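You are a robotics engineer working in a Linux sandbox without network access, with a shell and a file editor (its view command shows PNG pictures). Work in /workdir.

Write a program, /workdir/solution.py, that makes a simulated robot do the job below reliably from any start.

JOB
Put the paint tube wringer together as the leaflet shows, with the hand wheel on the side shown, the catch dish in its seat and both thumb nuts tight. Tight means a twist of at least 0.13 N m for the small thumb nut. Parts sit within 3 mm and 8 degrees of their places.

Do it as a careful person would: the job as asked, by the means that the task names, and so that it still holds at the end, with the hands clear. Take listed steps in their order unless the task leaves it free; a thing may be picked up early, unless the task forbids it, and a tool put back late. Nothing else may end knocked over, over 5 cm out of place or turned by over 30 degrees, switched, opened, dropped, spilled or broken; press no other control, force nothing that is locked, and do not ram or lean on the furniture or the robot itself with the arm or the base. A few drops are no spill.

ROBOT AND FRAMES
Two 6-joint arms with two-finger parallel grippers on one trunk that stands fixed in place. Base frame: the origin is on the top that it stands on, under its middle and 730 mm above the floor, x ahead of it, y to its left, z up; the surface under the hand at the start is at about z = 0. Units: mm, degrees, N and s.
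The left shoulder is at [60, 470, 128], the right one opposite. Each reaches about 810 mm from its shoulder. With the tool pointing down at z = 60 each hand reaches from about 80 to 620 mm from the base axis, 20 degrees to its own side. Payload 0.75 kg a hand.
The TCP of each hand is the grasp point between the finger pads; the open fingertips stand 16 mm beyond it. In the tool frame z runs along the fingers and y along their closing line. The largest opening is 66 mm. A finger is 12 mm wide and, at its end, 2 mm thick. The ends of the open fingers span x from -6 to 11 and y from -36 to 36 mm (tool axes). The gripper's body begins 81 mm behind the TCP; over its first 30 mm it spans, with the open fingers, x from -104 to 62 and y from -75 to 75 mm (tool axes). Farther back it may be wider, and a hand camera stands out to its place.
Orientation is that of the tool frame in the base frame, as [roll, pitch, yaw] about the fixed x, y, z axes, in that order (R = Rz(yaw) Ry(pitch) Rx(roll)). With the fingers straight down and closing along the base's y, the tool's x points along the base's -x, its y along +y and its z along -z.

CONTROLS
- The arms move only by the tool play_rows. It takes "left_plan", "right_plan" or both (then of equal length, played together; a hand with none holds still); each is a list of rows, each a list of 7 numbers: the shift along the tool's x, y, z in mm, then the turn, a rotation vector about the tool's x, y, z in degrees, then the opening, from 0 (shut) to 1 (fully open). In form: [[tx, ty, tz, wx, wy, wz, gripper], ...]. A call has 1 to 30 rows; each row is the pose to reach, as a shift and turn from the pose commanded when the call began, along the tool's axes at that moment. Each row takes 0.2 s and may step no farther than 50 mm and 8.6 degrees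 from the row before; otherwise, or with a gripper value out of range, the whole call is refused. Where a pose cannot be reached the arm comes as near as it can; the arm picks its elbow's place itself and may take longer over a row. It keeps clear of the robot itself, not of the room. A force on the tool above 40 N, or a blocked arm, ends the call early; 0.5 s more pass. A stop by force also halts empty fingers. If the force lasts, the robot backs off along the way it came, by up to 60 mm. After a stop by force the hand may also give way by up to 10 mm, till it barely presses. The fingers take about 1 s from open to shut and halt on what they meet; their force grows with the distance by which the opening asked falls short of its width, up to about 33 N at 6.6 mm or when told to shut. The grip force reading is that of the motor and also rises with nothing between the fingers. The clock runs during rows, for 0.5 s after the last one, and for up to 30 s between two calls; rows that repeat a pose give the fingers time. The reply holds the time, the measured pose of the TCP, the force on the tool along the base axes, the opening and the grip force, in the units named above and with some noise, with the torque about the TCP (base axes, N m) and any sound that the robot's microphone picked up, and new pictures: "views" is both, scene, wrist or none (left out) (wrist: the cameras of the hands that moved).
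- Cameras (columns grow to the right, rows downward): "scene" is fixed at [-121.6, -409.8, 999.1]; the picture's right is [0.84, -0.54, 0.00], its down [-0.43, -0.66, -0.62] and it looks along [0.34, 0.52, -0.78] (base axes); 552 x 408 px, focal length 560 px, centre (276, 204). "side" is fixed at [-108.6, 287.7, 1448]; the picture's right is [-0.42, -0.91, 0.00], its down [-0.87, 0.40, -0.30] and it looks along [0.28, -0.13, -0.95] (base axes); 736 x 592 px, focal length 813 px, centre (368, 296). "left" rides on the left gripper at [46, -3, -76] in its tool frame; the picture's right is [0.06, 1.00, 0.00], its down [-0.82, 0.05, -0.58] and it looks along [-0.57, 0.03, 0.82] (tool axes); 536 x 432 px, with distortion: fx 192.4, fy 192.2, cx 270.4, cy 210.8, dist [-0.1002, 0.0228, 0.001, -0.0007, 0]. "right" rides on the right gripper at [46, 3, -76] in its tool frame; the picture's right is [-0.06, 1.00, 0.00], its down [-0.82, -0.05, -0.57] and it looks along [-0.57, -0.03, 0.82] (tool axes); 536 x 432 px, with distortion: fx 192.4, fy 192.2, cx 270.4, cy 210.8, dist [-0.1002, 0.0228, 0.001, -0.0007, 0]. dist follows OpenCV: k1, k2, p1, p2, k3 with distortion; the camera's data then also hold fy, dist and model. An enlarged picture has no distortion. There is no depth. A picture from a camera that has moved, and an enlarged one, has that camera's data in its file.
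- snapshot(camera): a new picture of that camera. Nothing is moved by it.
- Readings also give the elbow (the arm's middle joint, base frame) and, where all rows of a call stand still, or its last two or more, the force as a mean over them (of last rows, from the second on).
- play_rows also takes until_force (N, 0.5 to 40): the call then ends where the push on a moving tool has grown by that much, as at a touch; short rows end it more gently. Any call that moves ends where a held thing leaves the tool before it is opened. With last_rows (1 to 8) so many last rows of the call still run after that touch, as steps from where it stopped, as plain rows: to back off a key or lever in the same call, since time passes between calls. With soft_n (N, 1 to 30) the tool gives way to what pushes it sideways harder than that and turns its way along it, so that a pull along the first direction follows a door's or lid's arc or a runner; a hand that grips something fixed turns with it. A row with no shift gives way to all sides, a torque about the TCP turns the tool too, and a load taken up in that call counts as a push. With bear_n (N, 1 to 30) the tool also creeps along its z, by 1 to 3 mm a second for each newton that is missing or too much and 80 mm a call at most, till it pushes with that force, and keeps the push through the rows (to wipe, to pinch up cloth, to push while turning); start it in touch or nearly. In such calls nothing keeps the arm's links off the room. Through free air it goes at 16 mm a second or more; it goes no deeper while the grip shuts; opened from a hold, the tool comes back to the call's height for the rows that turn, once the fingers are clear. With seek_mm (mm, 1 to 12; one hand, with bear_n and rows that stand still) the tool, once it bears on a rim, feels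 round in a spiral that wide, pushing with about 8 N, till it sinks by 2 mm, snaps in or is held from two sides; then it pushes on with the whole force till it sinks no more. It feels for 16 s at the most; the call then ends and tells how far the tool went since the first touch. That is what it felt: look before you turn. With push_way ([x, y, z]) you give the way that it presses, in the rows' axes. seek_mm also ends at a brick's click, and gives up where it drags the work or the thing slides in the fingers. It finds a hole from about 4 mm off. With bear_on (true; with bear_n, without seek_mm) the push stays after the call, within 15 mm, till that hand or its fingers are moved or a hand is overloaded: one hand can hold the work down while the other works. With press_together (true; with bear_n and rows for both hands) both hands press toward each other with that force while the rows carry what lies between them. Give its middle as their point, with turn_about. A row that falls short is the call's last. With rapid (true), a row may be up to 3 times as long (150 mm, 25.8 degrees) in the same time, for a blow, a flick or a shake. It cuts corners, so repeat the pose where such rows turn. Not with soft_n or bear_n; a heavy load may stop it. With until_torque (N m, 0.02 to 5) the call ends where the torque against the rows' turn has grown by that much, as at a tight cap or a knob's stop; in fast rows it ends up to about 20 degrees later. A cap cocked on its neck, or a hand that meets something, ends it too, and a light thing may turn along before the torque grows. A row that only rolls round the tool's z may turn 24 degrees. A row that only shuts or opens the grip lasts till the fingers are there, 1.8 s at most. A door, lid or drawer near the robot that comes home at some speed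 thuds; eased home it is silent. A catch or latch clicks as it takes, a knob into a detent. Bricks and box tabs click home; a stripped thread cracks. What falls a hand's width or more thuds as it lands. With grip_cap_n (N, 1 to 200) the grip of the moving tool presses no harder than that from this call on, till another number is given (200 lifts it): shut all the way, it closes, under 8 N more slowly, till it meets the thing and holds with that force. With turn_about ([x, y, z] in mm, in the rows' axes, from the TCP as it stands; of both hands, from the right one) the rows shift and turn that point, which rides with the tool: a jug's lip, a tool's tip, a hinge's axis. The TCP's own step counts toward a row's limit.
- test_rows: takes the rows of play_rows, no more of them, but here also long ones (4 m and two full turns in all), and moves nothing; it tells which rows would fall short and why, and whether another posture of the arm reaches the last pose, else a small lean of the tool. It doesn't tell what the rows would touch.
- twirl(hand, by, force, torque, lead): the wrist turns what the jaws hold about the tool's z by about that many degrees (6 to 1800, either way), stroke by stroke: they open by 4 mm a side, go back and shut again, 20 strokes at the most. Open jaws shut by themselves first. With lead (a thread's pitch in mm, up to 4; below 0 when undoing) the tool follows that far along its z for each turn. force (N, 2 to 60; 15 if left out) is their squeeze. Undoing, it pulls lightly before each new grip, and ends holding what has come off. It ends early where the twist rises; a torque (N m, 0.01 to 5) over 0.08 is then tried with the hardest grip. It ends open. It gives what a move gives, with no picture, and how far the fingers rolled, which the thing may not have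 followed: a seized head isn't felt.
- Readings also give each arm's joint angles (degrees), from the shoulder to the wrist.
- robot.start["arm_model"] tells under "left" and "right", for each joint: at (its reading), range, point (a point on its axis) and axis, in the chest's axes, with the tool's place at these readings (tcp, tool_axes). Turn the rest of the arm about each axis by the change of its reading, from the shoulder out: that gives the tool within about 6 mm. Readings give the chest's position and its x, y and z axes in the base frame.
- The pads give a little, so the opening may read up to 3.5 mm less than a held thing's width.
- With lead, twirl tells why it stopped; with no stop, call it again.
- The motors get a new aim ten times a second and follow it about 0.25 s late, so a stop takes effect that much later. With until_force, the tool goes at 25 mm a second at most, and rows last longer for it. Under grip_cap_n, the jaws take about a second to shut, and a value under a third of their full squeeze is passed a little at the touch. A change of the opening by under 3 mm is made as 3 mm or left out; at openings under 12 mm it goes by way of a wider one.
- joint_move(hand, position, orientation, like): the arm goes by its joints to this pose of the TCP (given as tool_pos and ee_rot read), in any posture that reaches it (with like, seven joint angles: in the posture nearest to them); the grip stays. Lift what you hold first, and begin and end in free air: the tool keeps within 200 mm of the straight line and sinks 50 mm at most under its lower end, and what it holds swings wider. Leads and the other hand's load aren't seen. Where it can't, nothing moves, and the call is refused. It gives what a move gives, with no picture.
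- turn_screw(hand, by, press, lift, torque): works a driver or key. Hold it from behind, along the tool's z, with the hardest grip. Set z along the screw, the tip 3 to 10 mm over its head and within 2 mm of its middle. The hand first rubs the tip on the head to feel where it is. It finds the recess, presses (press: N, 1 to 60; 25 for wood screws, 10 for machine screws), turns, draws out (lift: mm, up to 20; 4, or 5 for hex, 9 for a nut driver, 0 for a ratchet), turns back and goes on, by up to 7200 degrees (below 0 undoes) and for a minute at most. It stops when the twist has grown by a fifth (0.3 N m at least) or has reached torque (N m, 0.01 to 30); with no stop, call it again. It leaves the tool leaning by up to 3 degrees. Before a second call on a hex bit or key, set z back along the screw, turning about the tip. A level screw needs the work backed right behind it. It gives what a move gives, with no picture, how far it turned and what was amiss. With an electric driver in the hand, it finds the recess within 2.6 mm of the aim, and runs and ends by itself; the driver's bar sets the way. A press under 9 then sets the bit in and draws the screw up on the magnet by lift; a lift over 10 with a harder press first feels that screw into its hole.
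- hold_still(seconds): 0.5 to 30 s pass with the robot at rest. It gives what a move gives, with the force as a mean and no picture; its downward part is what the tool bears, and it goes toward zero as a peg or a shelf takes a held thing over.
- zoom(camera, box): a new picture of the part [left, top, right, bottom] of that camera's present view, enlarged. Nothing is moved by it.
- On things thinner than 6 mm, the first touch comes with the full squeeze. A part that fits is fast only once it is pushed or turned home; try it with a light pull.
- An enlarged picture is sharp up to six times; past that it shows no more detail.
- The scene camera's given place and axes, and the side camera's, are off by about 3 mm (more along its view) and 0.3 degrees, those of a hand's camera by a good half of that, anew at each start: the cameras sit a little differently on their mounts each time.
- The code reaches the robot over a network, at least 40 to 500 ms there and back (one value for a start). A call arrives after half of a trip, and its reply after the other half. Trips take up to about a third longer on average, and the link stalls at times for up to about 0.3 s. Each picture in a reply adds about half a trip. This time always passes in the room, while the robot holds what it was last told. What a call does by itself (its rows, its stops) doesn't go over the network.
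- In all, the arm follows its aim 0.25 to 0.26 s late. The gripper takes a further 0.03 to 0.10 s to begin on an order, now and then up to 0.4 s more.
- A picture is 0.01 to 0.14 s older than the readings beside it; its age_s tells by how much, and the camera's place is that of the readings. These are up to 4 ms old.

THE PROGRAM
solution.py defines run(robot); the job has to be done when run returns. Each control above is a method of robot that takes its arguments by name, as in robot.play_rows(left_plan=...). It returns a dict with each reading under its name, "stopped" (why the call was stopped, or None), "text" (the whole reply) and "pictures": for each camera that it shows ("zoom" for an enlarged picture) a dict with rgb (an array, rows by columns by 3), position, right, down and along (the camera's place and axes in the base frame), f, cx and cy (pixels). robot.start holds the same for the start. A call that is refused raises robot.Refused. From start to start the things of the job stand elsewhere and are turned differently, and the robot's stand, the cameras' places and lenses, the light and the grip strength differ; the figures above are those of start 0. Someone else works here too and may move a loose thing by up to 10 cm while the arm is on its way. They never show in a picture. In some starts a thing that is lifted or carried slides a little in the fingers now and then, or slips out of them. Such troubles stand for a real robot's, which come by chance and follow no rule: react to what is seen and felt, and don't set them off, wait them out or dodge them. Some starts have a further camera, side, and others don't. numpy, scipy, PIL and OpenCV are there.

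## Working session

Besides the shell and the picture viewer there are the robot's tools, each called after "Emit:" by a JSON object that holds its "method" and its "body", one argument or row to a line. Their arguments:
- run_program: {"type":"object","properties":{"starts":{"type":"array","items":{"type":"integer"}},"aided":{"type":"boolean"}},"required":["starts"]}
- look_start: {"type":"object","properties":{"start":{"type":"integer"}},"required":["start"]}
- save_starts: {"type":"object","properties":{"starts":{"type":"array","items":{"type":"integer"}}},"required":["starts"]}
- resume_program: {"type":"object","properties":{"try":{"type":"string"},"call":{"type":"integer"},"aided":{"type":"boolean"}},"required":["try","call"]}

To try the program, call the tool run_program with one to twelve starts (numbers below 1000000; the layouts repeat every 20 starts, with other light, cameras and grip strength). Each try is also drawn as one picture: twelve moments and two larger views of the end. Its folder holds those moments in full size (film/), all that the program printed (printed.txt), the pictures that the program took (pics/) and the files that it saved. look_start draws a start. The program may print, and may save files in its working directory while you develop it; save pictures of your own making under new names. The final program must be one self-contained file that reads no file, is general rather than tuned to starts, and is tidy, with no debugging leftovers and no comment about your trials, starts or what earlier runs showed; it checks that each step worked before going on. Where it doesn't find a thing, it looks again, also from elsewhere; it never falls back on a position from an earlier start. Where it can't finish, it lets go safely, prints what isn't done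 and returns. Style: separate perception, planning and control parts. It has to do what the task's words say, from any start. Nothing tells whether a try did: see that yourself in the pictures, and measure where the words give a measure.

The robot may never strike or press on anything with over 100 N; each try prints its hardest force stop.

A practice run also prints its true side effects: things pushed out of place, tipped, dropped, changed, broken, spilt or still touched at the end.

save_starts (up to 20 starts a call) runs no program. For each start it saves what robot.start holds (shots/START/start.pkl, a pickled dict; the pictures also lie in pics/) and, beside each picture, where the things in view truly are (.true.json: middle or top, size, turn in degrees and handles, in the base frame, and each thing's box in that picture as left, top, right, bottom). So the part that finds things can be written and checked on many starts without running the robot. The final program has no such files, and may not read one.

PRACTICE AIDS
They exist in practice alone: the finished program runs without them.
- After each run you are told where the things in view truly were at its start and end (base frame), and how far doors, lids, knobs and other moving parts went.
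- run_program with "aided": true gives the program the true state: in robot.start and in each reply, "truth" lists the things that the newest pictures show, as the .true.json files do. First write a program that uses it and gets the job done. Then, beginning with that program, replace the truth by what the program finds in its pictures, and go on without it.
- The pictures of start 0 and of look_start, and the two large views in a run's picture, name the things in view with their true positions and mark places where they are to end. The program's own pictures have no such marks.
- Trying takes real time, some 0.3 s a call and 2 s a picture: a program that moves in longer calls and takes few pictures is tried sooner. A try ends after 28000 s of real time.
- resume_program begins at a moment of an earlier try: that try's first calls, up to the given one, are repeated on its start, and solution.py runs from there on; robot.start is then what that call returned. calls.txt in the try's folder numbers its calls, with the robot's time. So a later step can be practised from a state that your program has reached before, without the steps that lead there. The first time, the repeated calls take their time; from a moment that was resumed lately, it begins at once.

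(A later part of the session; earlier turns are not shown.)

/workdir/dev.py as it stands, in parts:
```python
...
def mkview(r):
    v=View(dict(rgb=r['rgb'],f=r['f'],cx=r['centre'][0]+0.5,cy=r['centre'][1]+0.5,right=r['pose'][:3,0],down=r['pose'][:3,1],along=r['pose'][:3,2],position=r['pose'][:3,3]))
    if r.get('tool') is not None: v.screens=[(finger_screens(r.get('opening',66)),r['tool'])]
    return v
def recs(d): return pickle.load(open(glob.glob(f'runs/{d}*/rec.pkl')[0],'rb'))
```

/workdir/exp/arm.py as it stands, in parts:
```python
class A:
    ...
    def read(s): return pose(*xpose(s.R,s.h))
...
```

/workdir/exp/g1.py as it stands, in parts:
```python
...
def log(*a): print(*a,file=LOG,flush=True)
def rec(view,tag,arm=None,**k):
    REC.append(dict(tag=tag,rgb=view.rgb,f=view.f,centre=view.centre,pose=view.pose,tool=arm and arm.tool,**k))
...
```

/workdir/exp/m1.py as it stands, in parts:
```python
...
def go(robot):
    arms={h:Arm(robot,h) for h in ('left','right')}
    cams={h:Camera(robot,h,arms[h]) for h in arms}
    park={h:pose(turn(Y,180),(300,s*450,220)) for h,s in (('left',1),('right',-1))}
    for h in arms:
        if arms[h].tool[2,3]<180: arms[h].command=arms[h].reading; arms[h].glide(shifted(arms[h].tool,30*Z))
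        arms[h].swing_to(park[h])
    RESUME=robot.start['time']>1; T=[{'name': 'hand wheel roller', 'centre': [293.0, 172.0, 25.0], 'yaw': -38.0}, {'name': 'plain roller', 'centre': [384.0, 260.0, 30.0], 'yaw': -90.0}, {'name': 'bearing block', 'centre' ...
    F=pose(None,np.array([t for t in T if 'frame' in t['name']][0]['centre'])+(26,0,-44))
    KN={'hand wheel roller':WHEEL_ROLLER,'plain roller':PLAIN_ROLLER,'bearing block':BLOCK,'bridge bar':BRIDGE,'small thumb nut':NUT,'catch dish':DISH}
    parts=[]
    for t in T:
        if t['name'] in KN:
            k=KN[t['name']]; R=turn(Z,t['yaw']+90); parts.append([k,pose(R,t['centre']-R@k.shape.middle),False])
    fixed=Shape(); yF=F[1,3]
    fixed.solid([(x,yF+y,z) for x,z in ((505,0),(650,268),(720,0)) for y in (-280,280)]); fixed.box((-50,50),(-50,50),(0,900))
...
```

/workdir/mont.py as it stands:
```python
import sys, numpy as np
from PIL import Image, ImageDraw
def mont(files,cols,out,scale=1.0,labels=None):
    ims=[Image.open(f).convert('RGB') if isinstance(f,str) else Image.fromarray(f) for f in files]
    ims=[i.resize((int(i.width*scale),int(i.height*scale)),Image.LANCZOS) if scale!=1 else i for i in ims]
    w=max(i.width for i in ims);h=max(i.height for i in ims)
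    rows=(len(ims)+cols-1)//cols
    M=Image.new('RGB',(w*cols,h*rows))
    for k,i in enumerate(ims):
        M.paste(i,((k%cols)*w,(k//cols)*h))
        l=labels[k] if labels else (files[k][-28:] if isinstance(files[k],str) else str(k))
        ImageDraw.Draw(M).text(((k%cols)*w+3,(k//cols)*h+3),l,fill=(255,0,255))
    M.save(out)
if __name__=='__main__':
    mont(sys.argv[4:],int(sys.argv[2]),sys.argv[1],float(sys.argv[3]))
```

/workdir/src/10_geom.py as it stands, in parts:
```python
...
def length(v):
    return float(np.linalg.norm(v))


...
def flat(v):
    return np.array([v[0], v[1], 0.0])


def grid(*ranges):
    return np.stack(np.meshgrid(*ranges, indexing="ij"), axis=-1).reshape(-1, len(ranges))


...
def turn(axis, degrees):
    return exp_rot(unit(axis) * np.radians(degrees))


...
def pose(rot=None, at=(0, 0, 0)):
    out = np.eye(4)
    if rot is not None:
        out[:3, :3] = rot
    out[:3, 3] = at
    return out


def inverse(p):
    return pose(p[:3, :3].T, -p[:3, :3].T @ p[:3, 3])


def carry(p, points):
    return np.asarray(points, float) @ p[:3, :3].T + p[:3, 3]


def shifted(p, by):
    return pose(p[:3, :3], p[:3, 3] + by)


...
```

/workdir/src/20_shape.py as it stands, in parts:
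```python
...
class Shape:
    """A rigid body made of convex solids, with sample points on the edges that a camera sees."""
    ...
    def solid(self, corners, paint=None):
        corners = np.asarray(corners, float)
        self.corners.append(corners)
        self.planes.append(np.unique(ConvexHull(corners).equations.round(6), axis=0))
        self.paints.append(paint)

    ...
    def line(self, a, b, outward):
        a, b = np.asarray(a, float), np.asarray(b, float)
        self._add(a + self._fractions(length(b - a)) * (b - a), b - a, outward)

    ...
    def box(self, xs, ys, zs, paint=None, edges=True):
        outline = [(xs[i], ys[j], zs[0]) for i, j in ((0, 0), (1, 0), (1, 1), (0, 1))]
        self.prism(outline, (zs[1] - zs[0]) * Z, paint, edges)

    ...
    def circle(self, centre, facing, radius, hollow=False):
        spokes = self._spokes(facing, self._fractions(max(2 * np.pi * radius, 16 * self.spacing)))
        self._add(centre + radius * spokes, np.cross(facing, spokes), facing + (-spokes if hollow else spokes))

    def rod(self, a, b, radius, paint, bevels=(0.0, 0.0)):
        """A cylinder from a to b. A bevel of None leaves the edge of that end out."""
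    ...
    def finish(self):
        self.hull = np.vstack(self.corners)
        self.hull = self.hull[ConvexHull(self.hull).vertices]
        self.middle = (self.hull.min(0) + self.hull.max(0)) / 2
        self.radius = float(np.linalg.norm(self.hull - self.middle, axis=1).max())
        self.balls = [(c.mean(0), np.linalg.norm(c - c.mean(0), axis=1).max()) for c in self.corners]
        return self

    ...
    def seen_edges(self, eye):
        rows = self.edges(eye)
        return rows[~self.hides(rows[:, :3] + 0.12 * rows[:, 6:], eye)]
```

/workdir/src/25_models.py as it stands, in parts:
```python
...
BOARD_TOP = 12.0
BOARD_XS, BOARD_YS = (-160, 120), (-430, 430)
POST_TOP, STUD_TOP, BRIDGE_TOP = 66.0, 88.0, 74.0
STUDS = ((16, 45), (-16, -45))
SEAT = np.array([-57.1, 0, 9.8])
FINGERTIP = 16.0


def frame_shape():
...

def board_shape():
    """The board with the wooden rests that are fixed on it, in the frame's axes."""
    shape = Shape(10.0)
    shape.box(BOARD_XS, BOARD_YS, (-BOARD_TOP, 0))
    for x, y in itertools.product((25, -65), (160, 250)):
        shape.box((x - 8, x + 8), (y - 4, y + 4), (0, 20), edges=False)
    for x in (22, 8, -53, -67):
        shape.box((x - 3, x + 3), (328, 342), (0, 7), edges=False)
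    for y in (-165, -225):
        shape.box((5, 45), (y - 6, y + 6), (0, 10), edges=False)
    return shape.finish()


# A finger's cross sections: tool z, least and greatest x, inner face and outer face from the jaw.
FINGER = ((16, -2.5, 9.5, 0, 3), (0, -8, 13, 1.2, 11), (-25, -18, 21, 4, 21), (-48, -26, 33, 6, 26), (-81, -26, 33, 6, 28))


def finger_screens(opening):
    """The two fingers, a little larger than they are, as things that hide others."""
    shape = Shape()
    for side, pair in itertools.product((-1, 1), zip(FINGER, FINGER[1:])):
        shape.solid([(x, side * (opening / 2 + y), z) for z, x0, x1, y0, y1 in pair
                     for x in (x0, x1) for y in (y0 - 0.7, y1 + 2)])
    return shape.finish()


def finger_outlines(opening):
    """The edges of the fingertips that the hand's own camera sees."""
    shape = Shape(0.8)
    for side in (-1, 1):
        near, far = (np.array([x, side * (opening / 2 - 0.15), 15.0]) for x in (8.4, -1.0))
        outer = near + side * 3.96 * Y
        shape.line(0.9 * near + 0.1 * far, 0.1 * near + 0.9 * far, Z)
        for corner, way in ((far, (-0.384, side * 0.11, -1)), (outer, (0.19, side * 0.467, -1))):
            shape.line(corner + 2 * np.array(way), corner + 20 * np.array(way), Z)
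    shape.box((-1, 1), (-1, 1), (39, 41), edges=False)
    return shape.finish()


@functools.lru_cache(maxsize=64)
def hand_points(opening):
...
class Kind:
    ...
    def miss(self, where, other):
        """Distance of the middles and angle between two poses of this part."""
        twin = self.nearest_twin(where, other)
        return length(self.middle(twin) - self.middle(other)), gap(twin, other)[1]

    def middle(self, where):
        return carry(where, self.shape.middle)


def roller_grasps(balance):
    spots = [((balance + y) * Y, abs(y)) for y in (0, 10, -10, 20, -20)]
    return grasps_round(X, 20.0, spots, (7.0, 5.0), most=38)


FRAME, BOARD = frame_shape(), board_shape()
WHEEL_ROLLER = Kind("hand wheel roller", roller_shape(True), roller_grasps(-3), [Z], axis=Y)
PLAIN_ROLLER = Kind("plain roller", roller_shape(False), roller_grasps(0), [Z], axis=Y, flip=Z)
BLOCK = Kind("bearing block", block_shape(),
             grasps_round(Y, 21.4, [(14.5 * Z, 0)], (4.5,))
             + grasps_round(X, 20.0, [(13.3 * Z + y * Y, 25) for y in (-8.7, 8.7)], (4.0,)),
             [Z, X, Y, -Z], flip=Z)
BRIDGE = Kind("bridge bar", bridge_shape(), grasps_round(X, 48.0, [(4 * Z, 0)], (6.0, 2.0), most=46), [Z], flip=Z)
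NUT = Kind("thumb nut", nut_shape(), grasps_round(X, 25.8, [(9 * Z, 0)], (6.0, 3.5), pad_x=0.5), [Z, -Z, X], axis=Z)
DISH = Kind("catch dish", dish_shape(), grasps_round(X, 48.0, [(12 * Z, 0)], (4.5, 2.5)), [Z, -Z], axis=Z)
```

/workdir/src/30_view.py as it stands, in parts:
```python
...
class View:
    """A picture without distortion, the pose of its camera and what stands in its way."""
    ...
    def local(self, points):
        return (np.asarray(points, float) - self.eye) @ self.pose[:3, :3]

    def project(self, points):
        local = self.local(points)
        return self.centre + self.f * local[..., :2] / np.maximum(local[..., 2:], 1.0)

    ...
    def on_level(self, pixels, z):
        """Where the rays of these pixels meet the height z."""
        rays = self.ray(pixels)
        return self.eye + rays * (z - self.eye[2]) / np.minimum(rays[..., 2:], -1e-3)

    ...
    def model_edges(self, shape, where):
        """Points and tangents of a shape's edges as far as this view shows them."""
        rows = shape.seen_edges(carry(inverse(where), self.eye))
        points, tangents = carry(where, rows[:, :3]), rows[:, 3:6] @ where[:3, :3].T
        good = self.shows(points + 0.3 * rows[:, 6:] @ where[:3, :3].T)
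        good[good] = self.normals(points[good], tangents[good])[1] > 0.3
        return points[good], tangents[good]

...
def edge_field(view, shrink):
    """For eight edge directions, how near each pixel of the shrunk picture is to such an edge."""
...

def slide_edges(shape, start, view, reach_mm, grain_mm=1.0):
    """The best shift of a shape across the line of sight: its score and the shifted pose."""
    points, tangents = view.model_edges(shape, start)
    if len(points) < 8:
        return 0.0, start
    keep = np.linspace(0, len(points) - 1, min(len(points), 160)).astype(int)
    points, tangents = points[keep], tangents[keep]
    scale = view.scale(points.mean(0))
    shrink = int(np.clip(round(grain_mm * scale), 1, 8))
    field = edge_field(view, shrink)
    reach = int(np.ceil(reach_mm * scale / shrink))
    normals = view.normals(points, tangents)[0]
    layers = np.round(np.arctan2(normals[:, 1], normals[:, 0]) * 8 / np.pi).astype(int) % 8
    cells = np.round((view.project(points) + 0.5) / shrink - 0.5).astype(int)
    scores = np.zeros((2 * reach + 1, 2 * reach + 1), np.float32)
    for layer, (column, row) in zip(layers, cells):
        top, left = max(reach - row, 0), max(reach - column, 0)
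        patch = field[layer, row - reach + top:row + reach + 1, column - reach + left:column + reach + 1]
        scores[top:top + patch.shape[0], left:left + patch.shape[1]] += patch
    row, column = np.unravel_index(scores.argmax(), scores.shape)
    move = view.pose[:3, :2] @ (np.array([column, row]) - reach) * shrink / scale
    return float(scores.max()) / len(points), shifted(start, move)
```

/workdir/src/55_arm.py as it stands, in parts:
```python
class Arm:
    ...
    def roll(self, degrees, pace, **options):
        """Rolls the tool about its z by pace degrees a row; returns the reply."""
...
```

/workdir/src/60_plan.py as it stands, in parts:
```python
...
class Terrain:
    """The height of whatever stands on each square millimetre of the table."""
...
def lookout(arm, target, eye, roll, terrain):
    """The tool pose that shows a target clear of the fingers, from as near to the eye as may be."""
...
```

View /workdir/v/a.png

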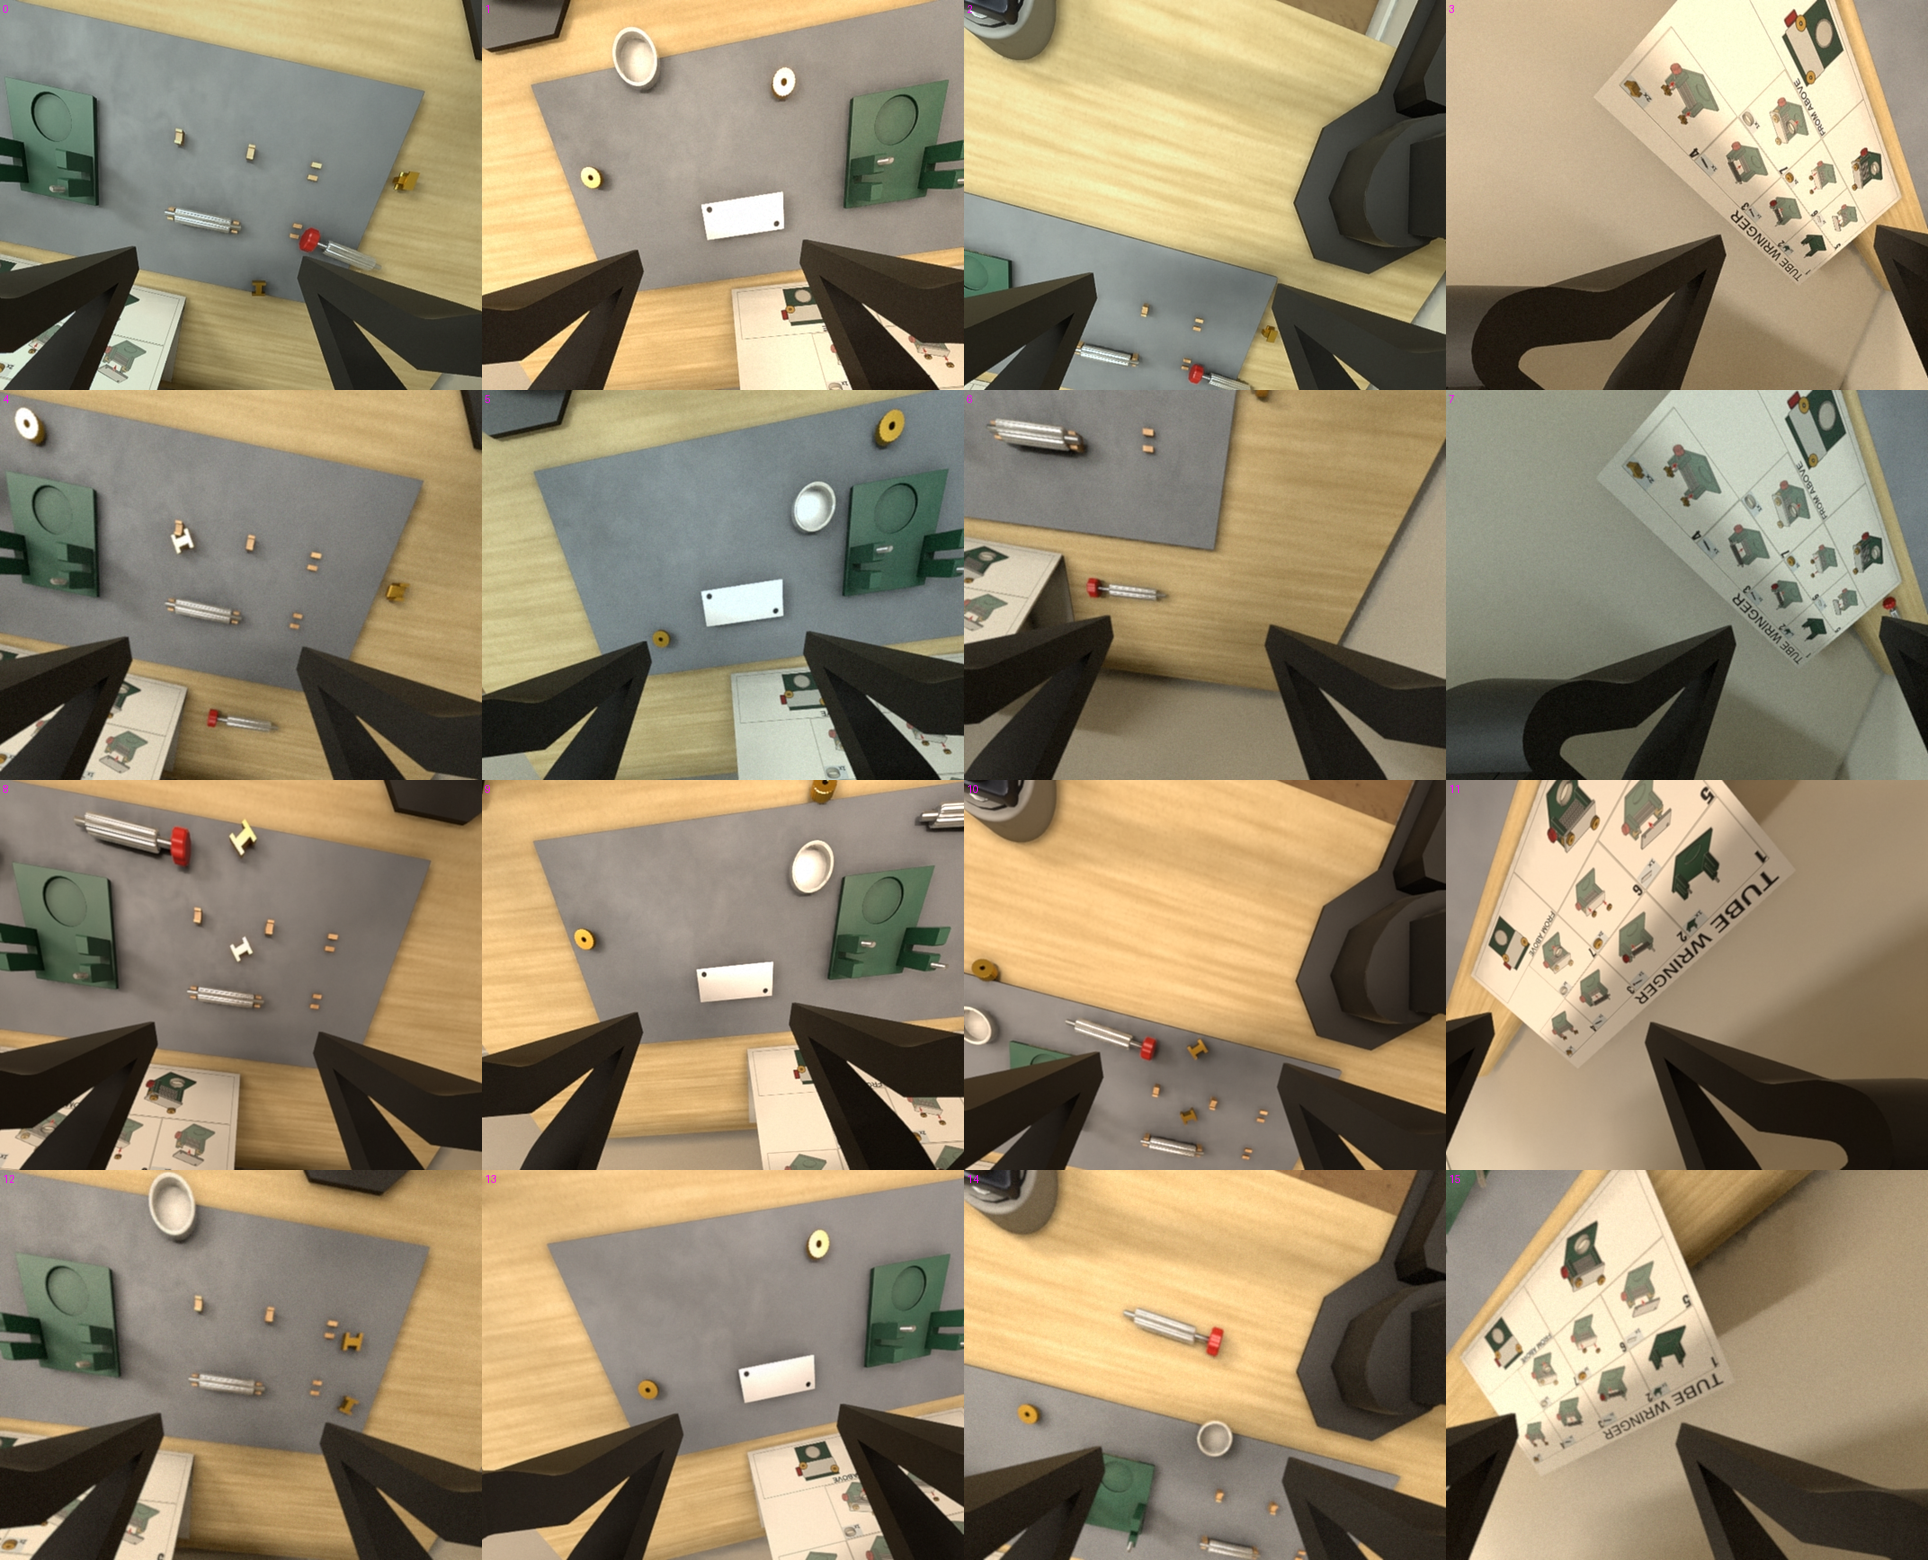

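```bash
cd /workdir && python3 - <<'EOF'
from dev import *
ims=[];lab=[]
for s in (24,28,32,35):
    R=recs(f'018_start{s}')
    for r in R:
        if r['tag']=='part': ims.append(r['rgb'][66:366,118:418] if max(r['t']['size'])<60 else cv2.resize(r['rgb'],(300,242),interpolation=cv2.INTER_AREA)); lab.append(f"{s} {r['t']['name']} {r['t']['tilt']}")
mont(ims,8,'v/a.png',0.8,lab)
EOF
```

```text
(no output)
```

View /workdir/v/a.png

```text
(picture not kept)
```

```bash
cd /workdir
python3 - <<'EOF'
import re
p='src/25_models.py'; s=open(p).read()
old=s[s.index('def board_shape():'):s.index("# A finger's cross sections")]
new='''def board_shape():
    shape = Shape(3.0)
    shape.box((-160, 120), (-430, 430), (-BOARD_TOP, 0))
    return shape.finish()


def rests_shape():
    """The wooden rests that are fixed on the board."""
    shape = Shape()
    for x, y in itertools.product((25, -65), (160, 250)):
        shape.box((x - 8, x + 8), (y - 4, y + 4), (0, 20), edges=False)
    for x in (22, 8, -53, -67):
        shape.box((x - 3, x + 3), (328, 342), (0, 7), edges=False)
    for y in (-165, -225):
        shape.box((5, 45), (y - 6, y + 6), (0, 10), edges=False)
    return shape.finish()


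def leaflet_shape():
    """The leaning sheet with its prop; the origin is the middle of its foot."""
    shape = Shape(8.0)
    outline = [top * SHEET_UP * 297 + side * 210 * Y for top, side in ((0, -1), (0, 1), (1, 1), (1, -1))]
    shape.solid(outline + [(193, -210, 0), (193, 210, 0)])
    for a, b in zip(outline, np.roll(outline, 1, axis=0)):
        shape.line(a, b, np.cross(SHEET_UP, Y))
    return shape.finish()


def stand_shape():
    """The robot's own pole and the feet of its arms."""
    shape = Shape()
    shape.rod(0 * Z, 900 * Z, 55, None)
    for side in (-1, 1):
        foot = np.array([60, side * 470, 0])
        shape.rod(foot, foot + 22 * Z, 110, None)
        shape.rod(foot, foot + 170 * Z, 72, None)
    return shape.finish()


'''
s=s.replace(old,new).replace("BOARD_XS, BOARD_YS = (-160, 120), (-430, 430)\n","")
s=s.replace("FINGERTIP = 16.0\n","FINGERTIP = 16.0\nSHEET_UP = turn(Y, 27) @ Z\n")
s=s.replace("FRAME, BOARD = frame_shape(), board_shape()","FRAME, BOARD, RESTS, LEAFLET, STAND = frame_shape(), board_shape(), rests_shape(), leaflet_shape(), stand_shape()")
open(p,'w').write(s)

p='src/30_view.py'; s=open(p).read()
old=s[s.index('def slide_edges('):]
new='''def edge_scores(view, points, tangents, reach, shrink):
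    """How well model edges meet the picture's, for each shift of up to reach shrunk pixels."""
    keep = np.linspace(0, len(points) - 1, min(len(points), 140)).astype(int)
    points, tangents = points[keep], tangents[keep]
    field = edge_field(view, shrink)
    cells = np.round((view.project(points) + 0.5) / shrink - 0.5).astype(int)
    scores = np.zeros((2 * reach + 1, 2 * reach + 1), np.float32)
    for layer, (column, row) in zip(edge_layers(view, points, tangents), cells):
        top, left = max(reach - row, 0), max(reach - column, 0)
        patch = field[layer, row - reach + top:max(row + reach + 1, 0), column - reach + left:max(column + reach + 1, 0)]
        scores[top:top + patch.shape[0], left:left + patch.shape[1]] += patch
    return scores / len(points)


def slide_edges(shape, start, view, reach_mm, grain_mm=1.0):
    """The best shift of a shape across the line of sight: its score and the shifted pose."""
    points, tangents = view.model_edges(shape, start)
    if len(points) < 8:
        return 0.0, start
    scale = view.scale(points.mean(0))
    shrink = int(np.clip(round(grain_mm * scale), 1, 8))
    reach = int(np.ceil(reach_mm * scale / shrink))
    scores = edge_scores(view, points, tangents, reach, shrink)
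    row, column = np.unravel_index(scores.argmax(), scores.shape)
    move = view.pose[:3, :2] @ (np.array([column, row]) - reach) * shrink / scale
    return float(scores.max()), shifted(start, move)
'''
s=s.replace(old,'''def edge_layers(view, points, tangents):
    normals = view.normals(points, tangents)[0]
    return np.round(np.arctan2(normals[:, 1], normals[:, 0]) * 8 / np.pi).astype(int) % 8


'''+new)
open(p,'w').write(s)
EOF
cat > src/45_find.py <<'EOF'


# ======================================================================================
# Perception: finding things
# ======================================================================================

def seen_squarely(views, plane, half, scale=1.0):
    """Joins views from one eye into a picture of a rectangle, as if taken square to its plane.

    The plane's pose has its origin in the rectangle's middle and its z pointing away from the eye.
    """
    eye = carry(inverse(plane), views[0].eye)
    half = np.round(np.asarray(half) * scale).astype(int)
    columns, rows = np.meshgrid(np.arange(-half[0], half[0]), np.arange(-half[1], half[1]))
    points = carry(plane, np.stack([columns, rows, 0 * rows], axis=-1) / scale)
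    rgb, missing = None, np.ones(rows.shape, bool)
    for view in views:
        pixels = view.project(points)
        inside = np.all((pixels > 1) & (pixels < view.size - 2), axis=-1)
        smooth = cv2.GaussianBlur(view.rgb, (0, 0), max(0.35 * view.scale(plane[:3, 3]) / scale, 0.1))
        warped = cv2.remap(smooth, pixels.astype(np.float32), None, cv2.INTER_CUBIC, borderMode=cv2.BORDER_REPLICATE)
        rgb = warped if rgb is None else np.where(inside[..., None], warped, rgb)
        missing &= ~inside
    cx, cy = half + eye[:2] * scale + 0.5
    joined = View({"rgb": rgb, "f": -eye[2] * scale, "cx": cx, "cy": cy, "position": views[0].eye,
                   "right": plane[:3, 0], "down": plane[:3, 1], "along": plane[:3, 2]})
    joined.mask = ndimage.binary_dilation(missing, iterations=3)
    joined.screens = list(views[0].screens)
    return joined


def from_above(views, middle, half, scale=1.0):
    return seen_squarely(views, pose(turn(X, 180), middle), half, scale)


def silhouette(view, shape, where, paint=None):
    """The pixels that a body covers, or its solids of one colour."""
    covered = np.zeros(view.rgb.shape[:2], np.uint8)
    for corners, own in zip(shape.corners, shape.paints):
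        corners = carry(where, corners)
        if paint in (None, own) and view.local(corners)[:, 2].max() > 1:
            outline = cv2.convexHull(np.clip(view.project(corners), -3e5, 3e5).round().astype(np.int32))
            cv2.fillConvexPoly(covered, outline, 1)
    return covered > 0


def tint(view, colour):
    """For each pixel, how far the red (0) or green (1) channel stands above both others."""
    logs = np.log(cv2.GaussianBlur(view.rgb.astype(np.float32), (0, 0), 0.8) + 10)
    return logs[..., colour] - np.delete(logs, colour, axis=2).max(2)


def forget_known_edges(view, shrink, outlined):
    """Wipes the view's screens, and the edges of the outlined bodies, from its edge field."""
    field = edge_field(view, shrink)
    covered = np.any([view.mask] + [silhouette(view, *screen) for screen in view.screens], axis=0)
    covered = ndimage.binary_dilation(covered, iterations=2).astype(np.float32)
    field[:, cv2.resize(covered, field.shape[:0:-1], interpolation=cv2.INTER_AREA) > 0.2] = 0.08
    for shape, where in outlined:
        points, tangents = view.model_edges(shape, where)
        for layer, cell in zip(edge_layers(view, points, tangents), view.project(points) / shrink):
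            for near in (-1, 0, 1):
                cv2.circle(field[(layer + near) % 8], cell.round().astype(int), 2 + 2 // shrink, 0.08, -1)


def spot(kinds, view, level, outlined, cell=130):
    """Likely places of parts in a view from above, the best first: (score, kind, pose).

    level(points) gives the height of the ground.
    """
    for shrink in (1, 2):
        forget_known_edges(view, shrink, outlined)
    counts = np.ceil(view.size / cell).astype(int)
    found = []
    for pixel in (grid(range(counts[0]), range(counts[1])) + 0.5) * view.size / counts:
        middle = view.on_level(pixel, BOARD_TOP + 10)
        for kind in kinds:
            shrink = 1 if kind.shape.radius < 40 else 2
            reach = int((view.size / counts).max() / 2 / shrink) + 2
            starts = [kind.centred(rot, middle) for rot in kind.attitudes(2.4 * shrink)]
            scores = []
            for start in starts:
                rows = kind.shape.seen_edges(carry(inverse(start), view.eye))
                scores.append(edge_scores(view, carry(start, rows[:, :3]), rows[:, 3:6] @ start[:3, :3].T, reach, shrink))
            best = np.max(scores, axis=0)
            for row, column in np.argwhere((best == ndimage.maximum_filter(best, 25)) & (best > 0.15)):
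                start = starts[np.argmax([score[row, column] for score in scores])]
                there = pixel + (np.array([column, row]) - reach) * shrink
                height = level(view.on_level(there, middle[2])) + kind.height(start[:3, :3])
                found.append((float(best[row, column]), kind, kind.centred(start[:3, :3], view.on_level(there, height))))
    kept = []
    for score, kind, where in sorted(found, key=lambda entry: -entry[0]):
        if not any(kind is other and length(kind.middle(where) - kind.middle(there)) < kind.shape.radius / 2 + 8
                   for _, other, there in kept):
            kept.append((score, kind, where))
    return kept
EOF
python3 - <<'EOF'
p='src/25_models.py'; s=open(p).read()
s=s.replace('''        return carry(where, self.shape.middle)
''','''        return carry(where, self.shape.middle)

    def centred(self, rot, middle):
        return pose(rot, middle - rot @ self.shape.middle)

    def height(self, rot):
        """How high the middle stands over level ground."""
        return -((self.shape.hull - self.shape.middle) @ rot[2]).min()

    def attitudes(self, step_mm, rests=None):
        """The ways to lie on level ground, turned in steps that move the rim by about step_mm."""
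        found = []
        for rest in self.rests if rests is None else rests:
            round_, even = (self.miss(pose(turn(Z, a) @ rest), pose(rest))[1] < 1 for a in (90, 180))
            period = 180 if even else 360
            count = 1 if round_ else int(np.ceil(np.radians(period) * self.shape.radius / step_mm))
            found += [turn(Z, period * i / count) @ rest for i in range(count)]
        return found
''')
s+='''KINDS = (WHEEL_ROLLER, PLAIN_ROLLER, BLOCK, BRIDGE, NUT, DISH)
'''
open(p,'w').write(s)
EOF
cat > t14.py <<'EOF'
from dev import *
KN={'hand wheel roller':WHEEL_ROLLER,'plain roller':PLAIN_ROLLER,'bearing block':BLOCK,'bridge bar':BRIDGE,'small thumb nut':NUT,'catch dish':DISH}
print([len(k.attitudes(2.4*(1 if k.shape.radius<40 else 2))) for k in KINDS])
ims=[]
for s in (24,28,32,35):
    R=recs(f'018_start{s}'); T=R[0]['T']; F=R[0]['F']
    L=[t for t in T if 'leaflet' in t['name']][0]; L=pose(turn(Z,L['yaw']+90),flat(L['centre']))@pose(None,(-96.5,0,0))
    ter=Terrain([(BOARD,F)])
    w=[r for r in R if r['tag']=='wide']
    for r in (w[0],w[3]):
        v=mkview(r); v.screens+=[(RESTS,F),(LEAFLET,L),(STAND,pose())]
        t0=time.time()
        top=from_above([v],r['target'],(190,260))
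        c=spot(KINDS,top,ter.under,[(FRAME,F),(BOARD,F)])
        out=[]
        for sc,k,wh in c[:14]:
            d=min([length(k.middle(wh)-t['centre']) for t in T if KN.get(t['name']) is k])
            out.append(f"{k.name.split()[-2][:5]}:{sc:.2f}{'*%.0f'%d if d<12 else ''}")
        print(s,round(time.time()-t0,1),' '.join(out))
        f=edge_field(top,1).max(0)
        ims.append(np.hstack([top.rgb,np.repeat((f*400).clip(0,255).astype(np.uint8)[...,None],3,2)]))
mont(ims[:6],3,'v/a.png',0.8)
EOF
python3 t14.py
```

```text
[84, 35, 138, 40, 40, 2]
24 5.8 thumb:0.52 thumb:0.50 thumb:0.47 beari:0.45 beari:0.40 plain:0.38*8 beari:0.36 beari:0.35*1 thumb:0.33 thumb:0.30 wheel:0.30*4 beari:0.30*2 wheel:0.30 thumb:0.26
24 5.8 bridg:0.70*10 catch:0.63*2 thumb:0.61*1 thumb:0.59*2 thumb:0.39 thumb:0.38 thumb:0.37 thumb:0.37 thumb:0.36 thumb:0.35 thumb:0.34 plain:0.34 beari:0.33 thumb:0.33
28 5.8 thumb:0.58*1 thumb:0.56 thumb:0.52 beari:0.47 beari:0.45 plain:0.40*9 beari:0.39*1 thumb:0.36 beari:0.36*0 beari:0.31 wheel:0.30 thumb:0.29 beari:0.26 bridg:0.24
28 5.7 bridg:0.70*10 catch:0.64*2 thumb:0.63*1 thumb:0.57*1 thumb:0.44 thumb:0.39 thumb:0.38 thumb:0.38 beari:0.37 thumb:0.37 thumb:0.37 thumb:0.36 thumb:0.36 thumb:0.36
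32 5.7 thumb:0.55 plain:0.52 wheel:0.48*3 beari:0.45 beari:0.44 beari:0.43*3 beari:0.42*3 beari:0.39 beari:0.39 thumb:0.38 thumb:0.37 plain:0.37*8 bridg:0.36 thumb:0.36
32 5.4 thumb:0.65*1 bridg:0.64*10 catch:0.63*2 thumb:0.40 thumb:0.39 thumb:0.38 thumb:0.38 thumb:0.34 thumb:0.34 wheel:0.33 plain:0.32 beari:0.32 beari:0.31 bridg:0.31
35 5.6 catch:0.55*1 thumb:0.53 thumb:0.50 beari:0.47 beari:0.41 plain:0.39*8 beari:0.38*2 beari:0.34*1 thumb:0.33 wheel:0.30 thumb:0.29 thumb:0.29 thumb:0.27 thumb:0.25
35 5.6 thumb:0.64*2 bridg:0.62*11 thumb:0.62*1 thumb:0.46 thumb:0.44 beari:0.41 thumb:0.39 thumb:0.39 thumb:0.38 beari:0.36 beari:0.36 beari:0.35 thumb:0.35 beari:0.32
```

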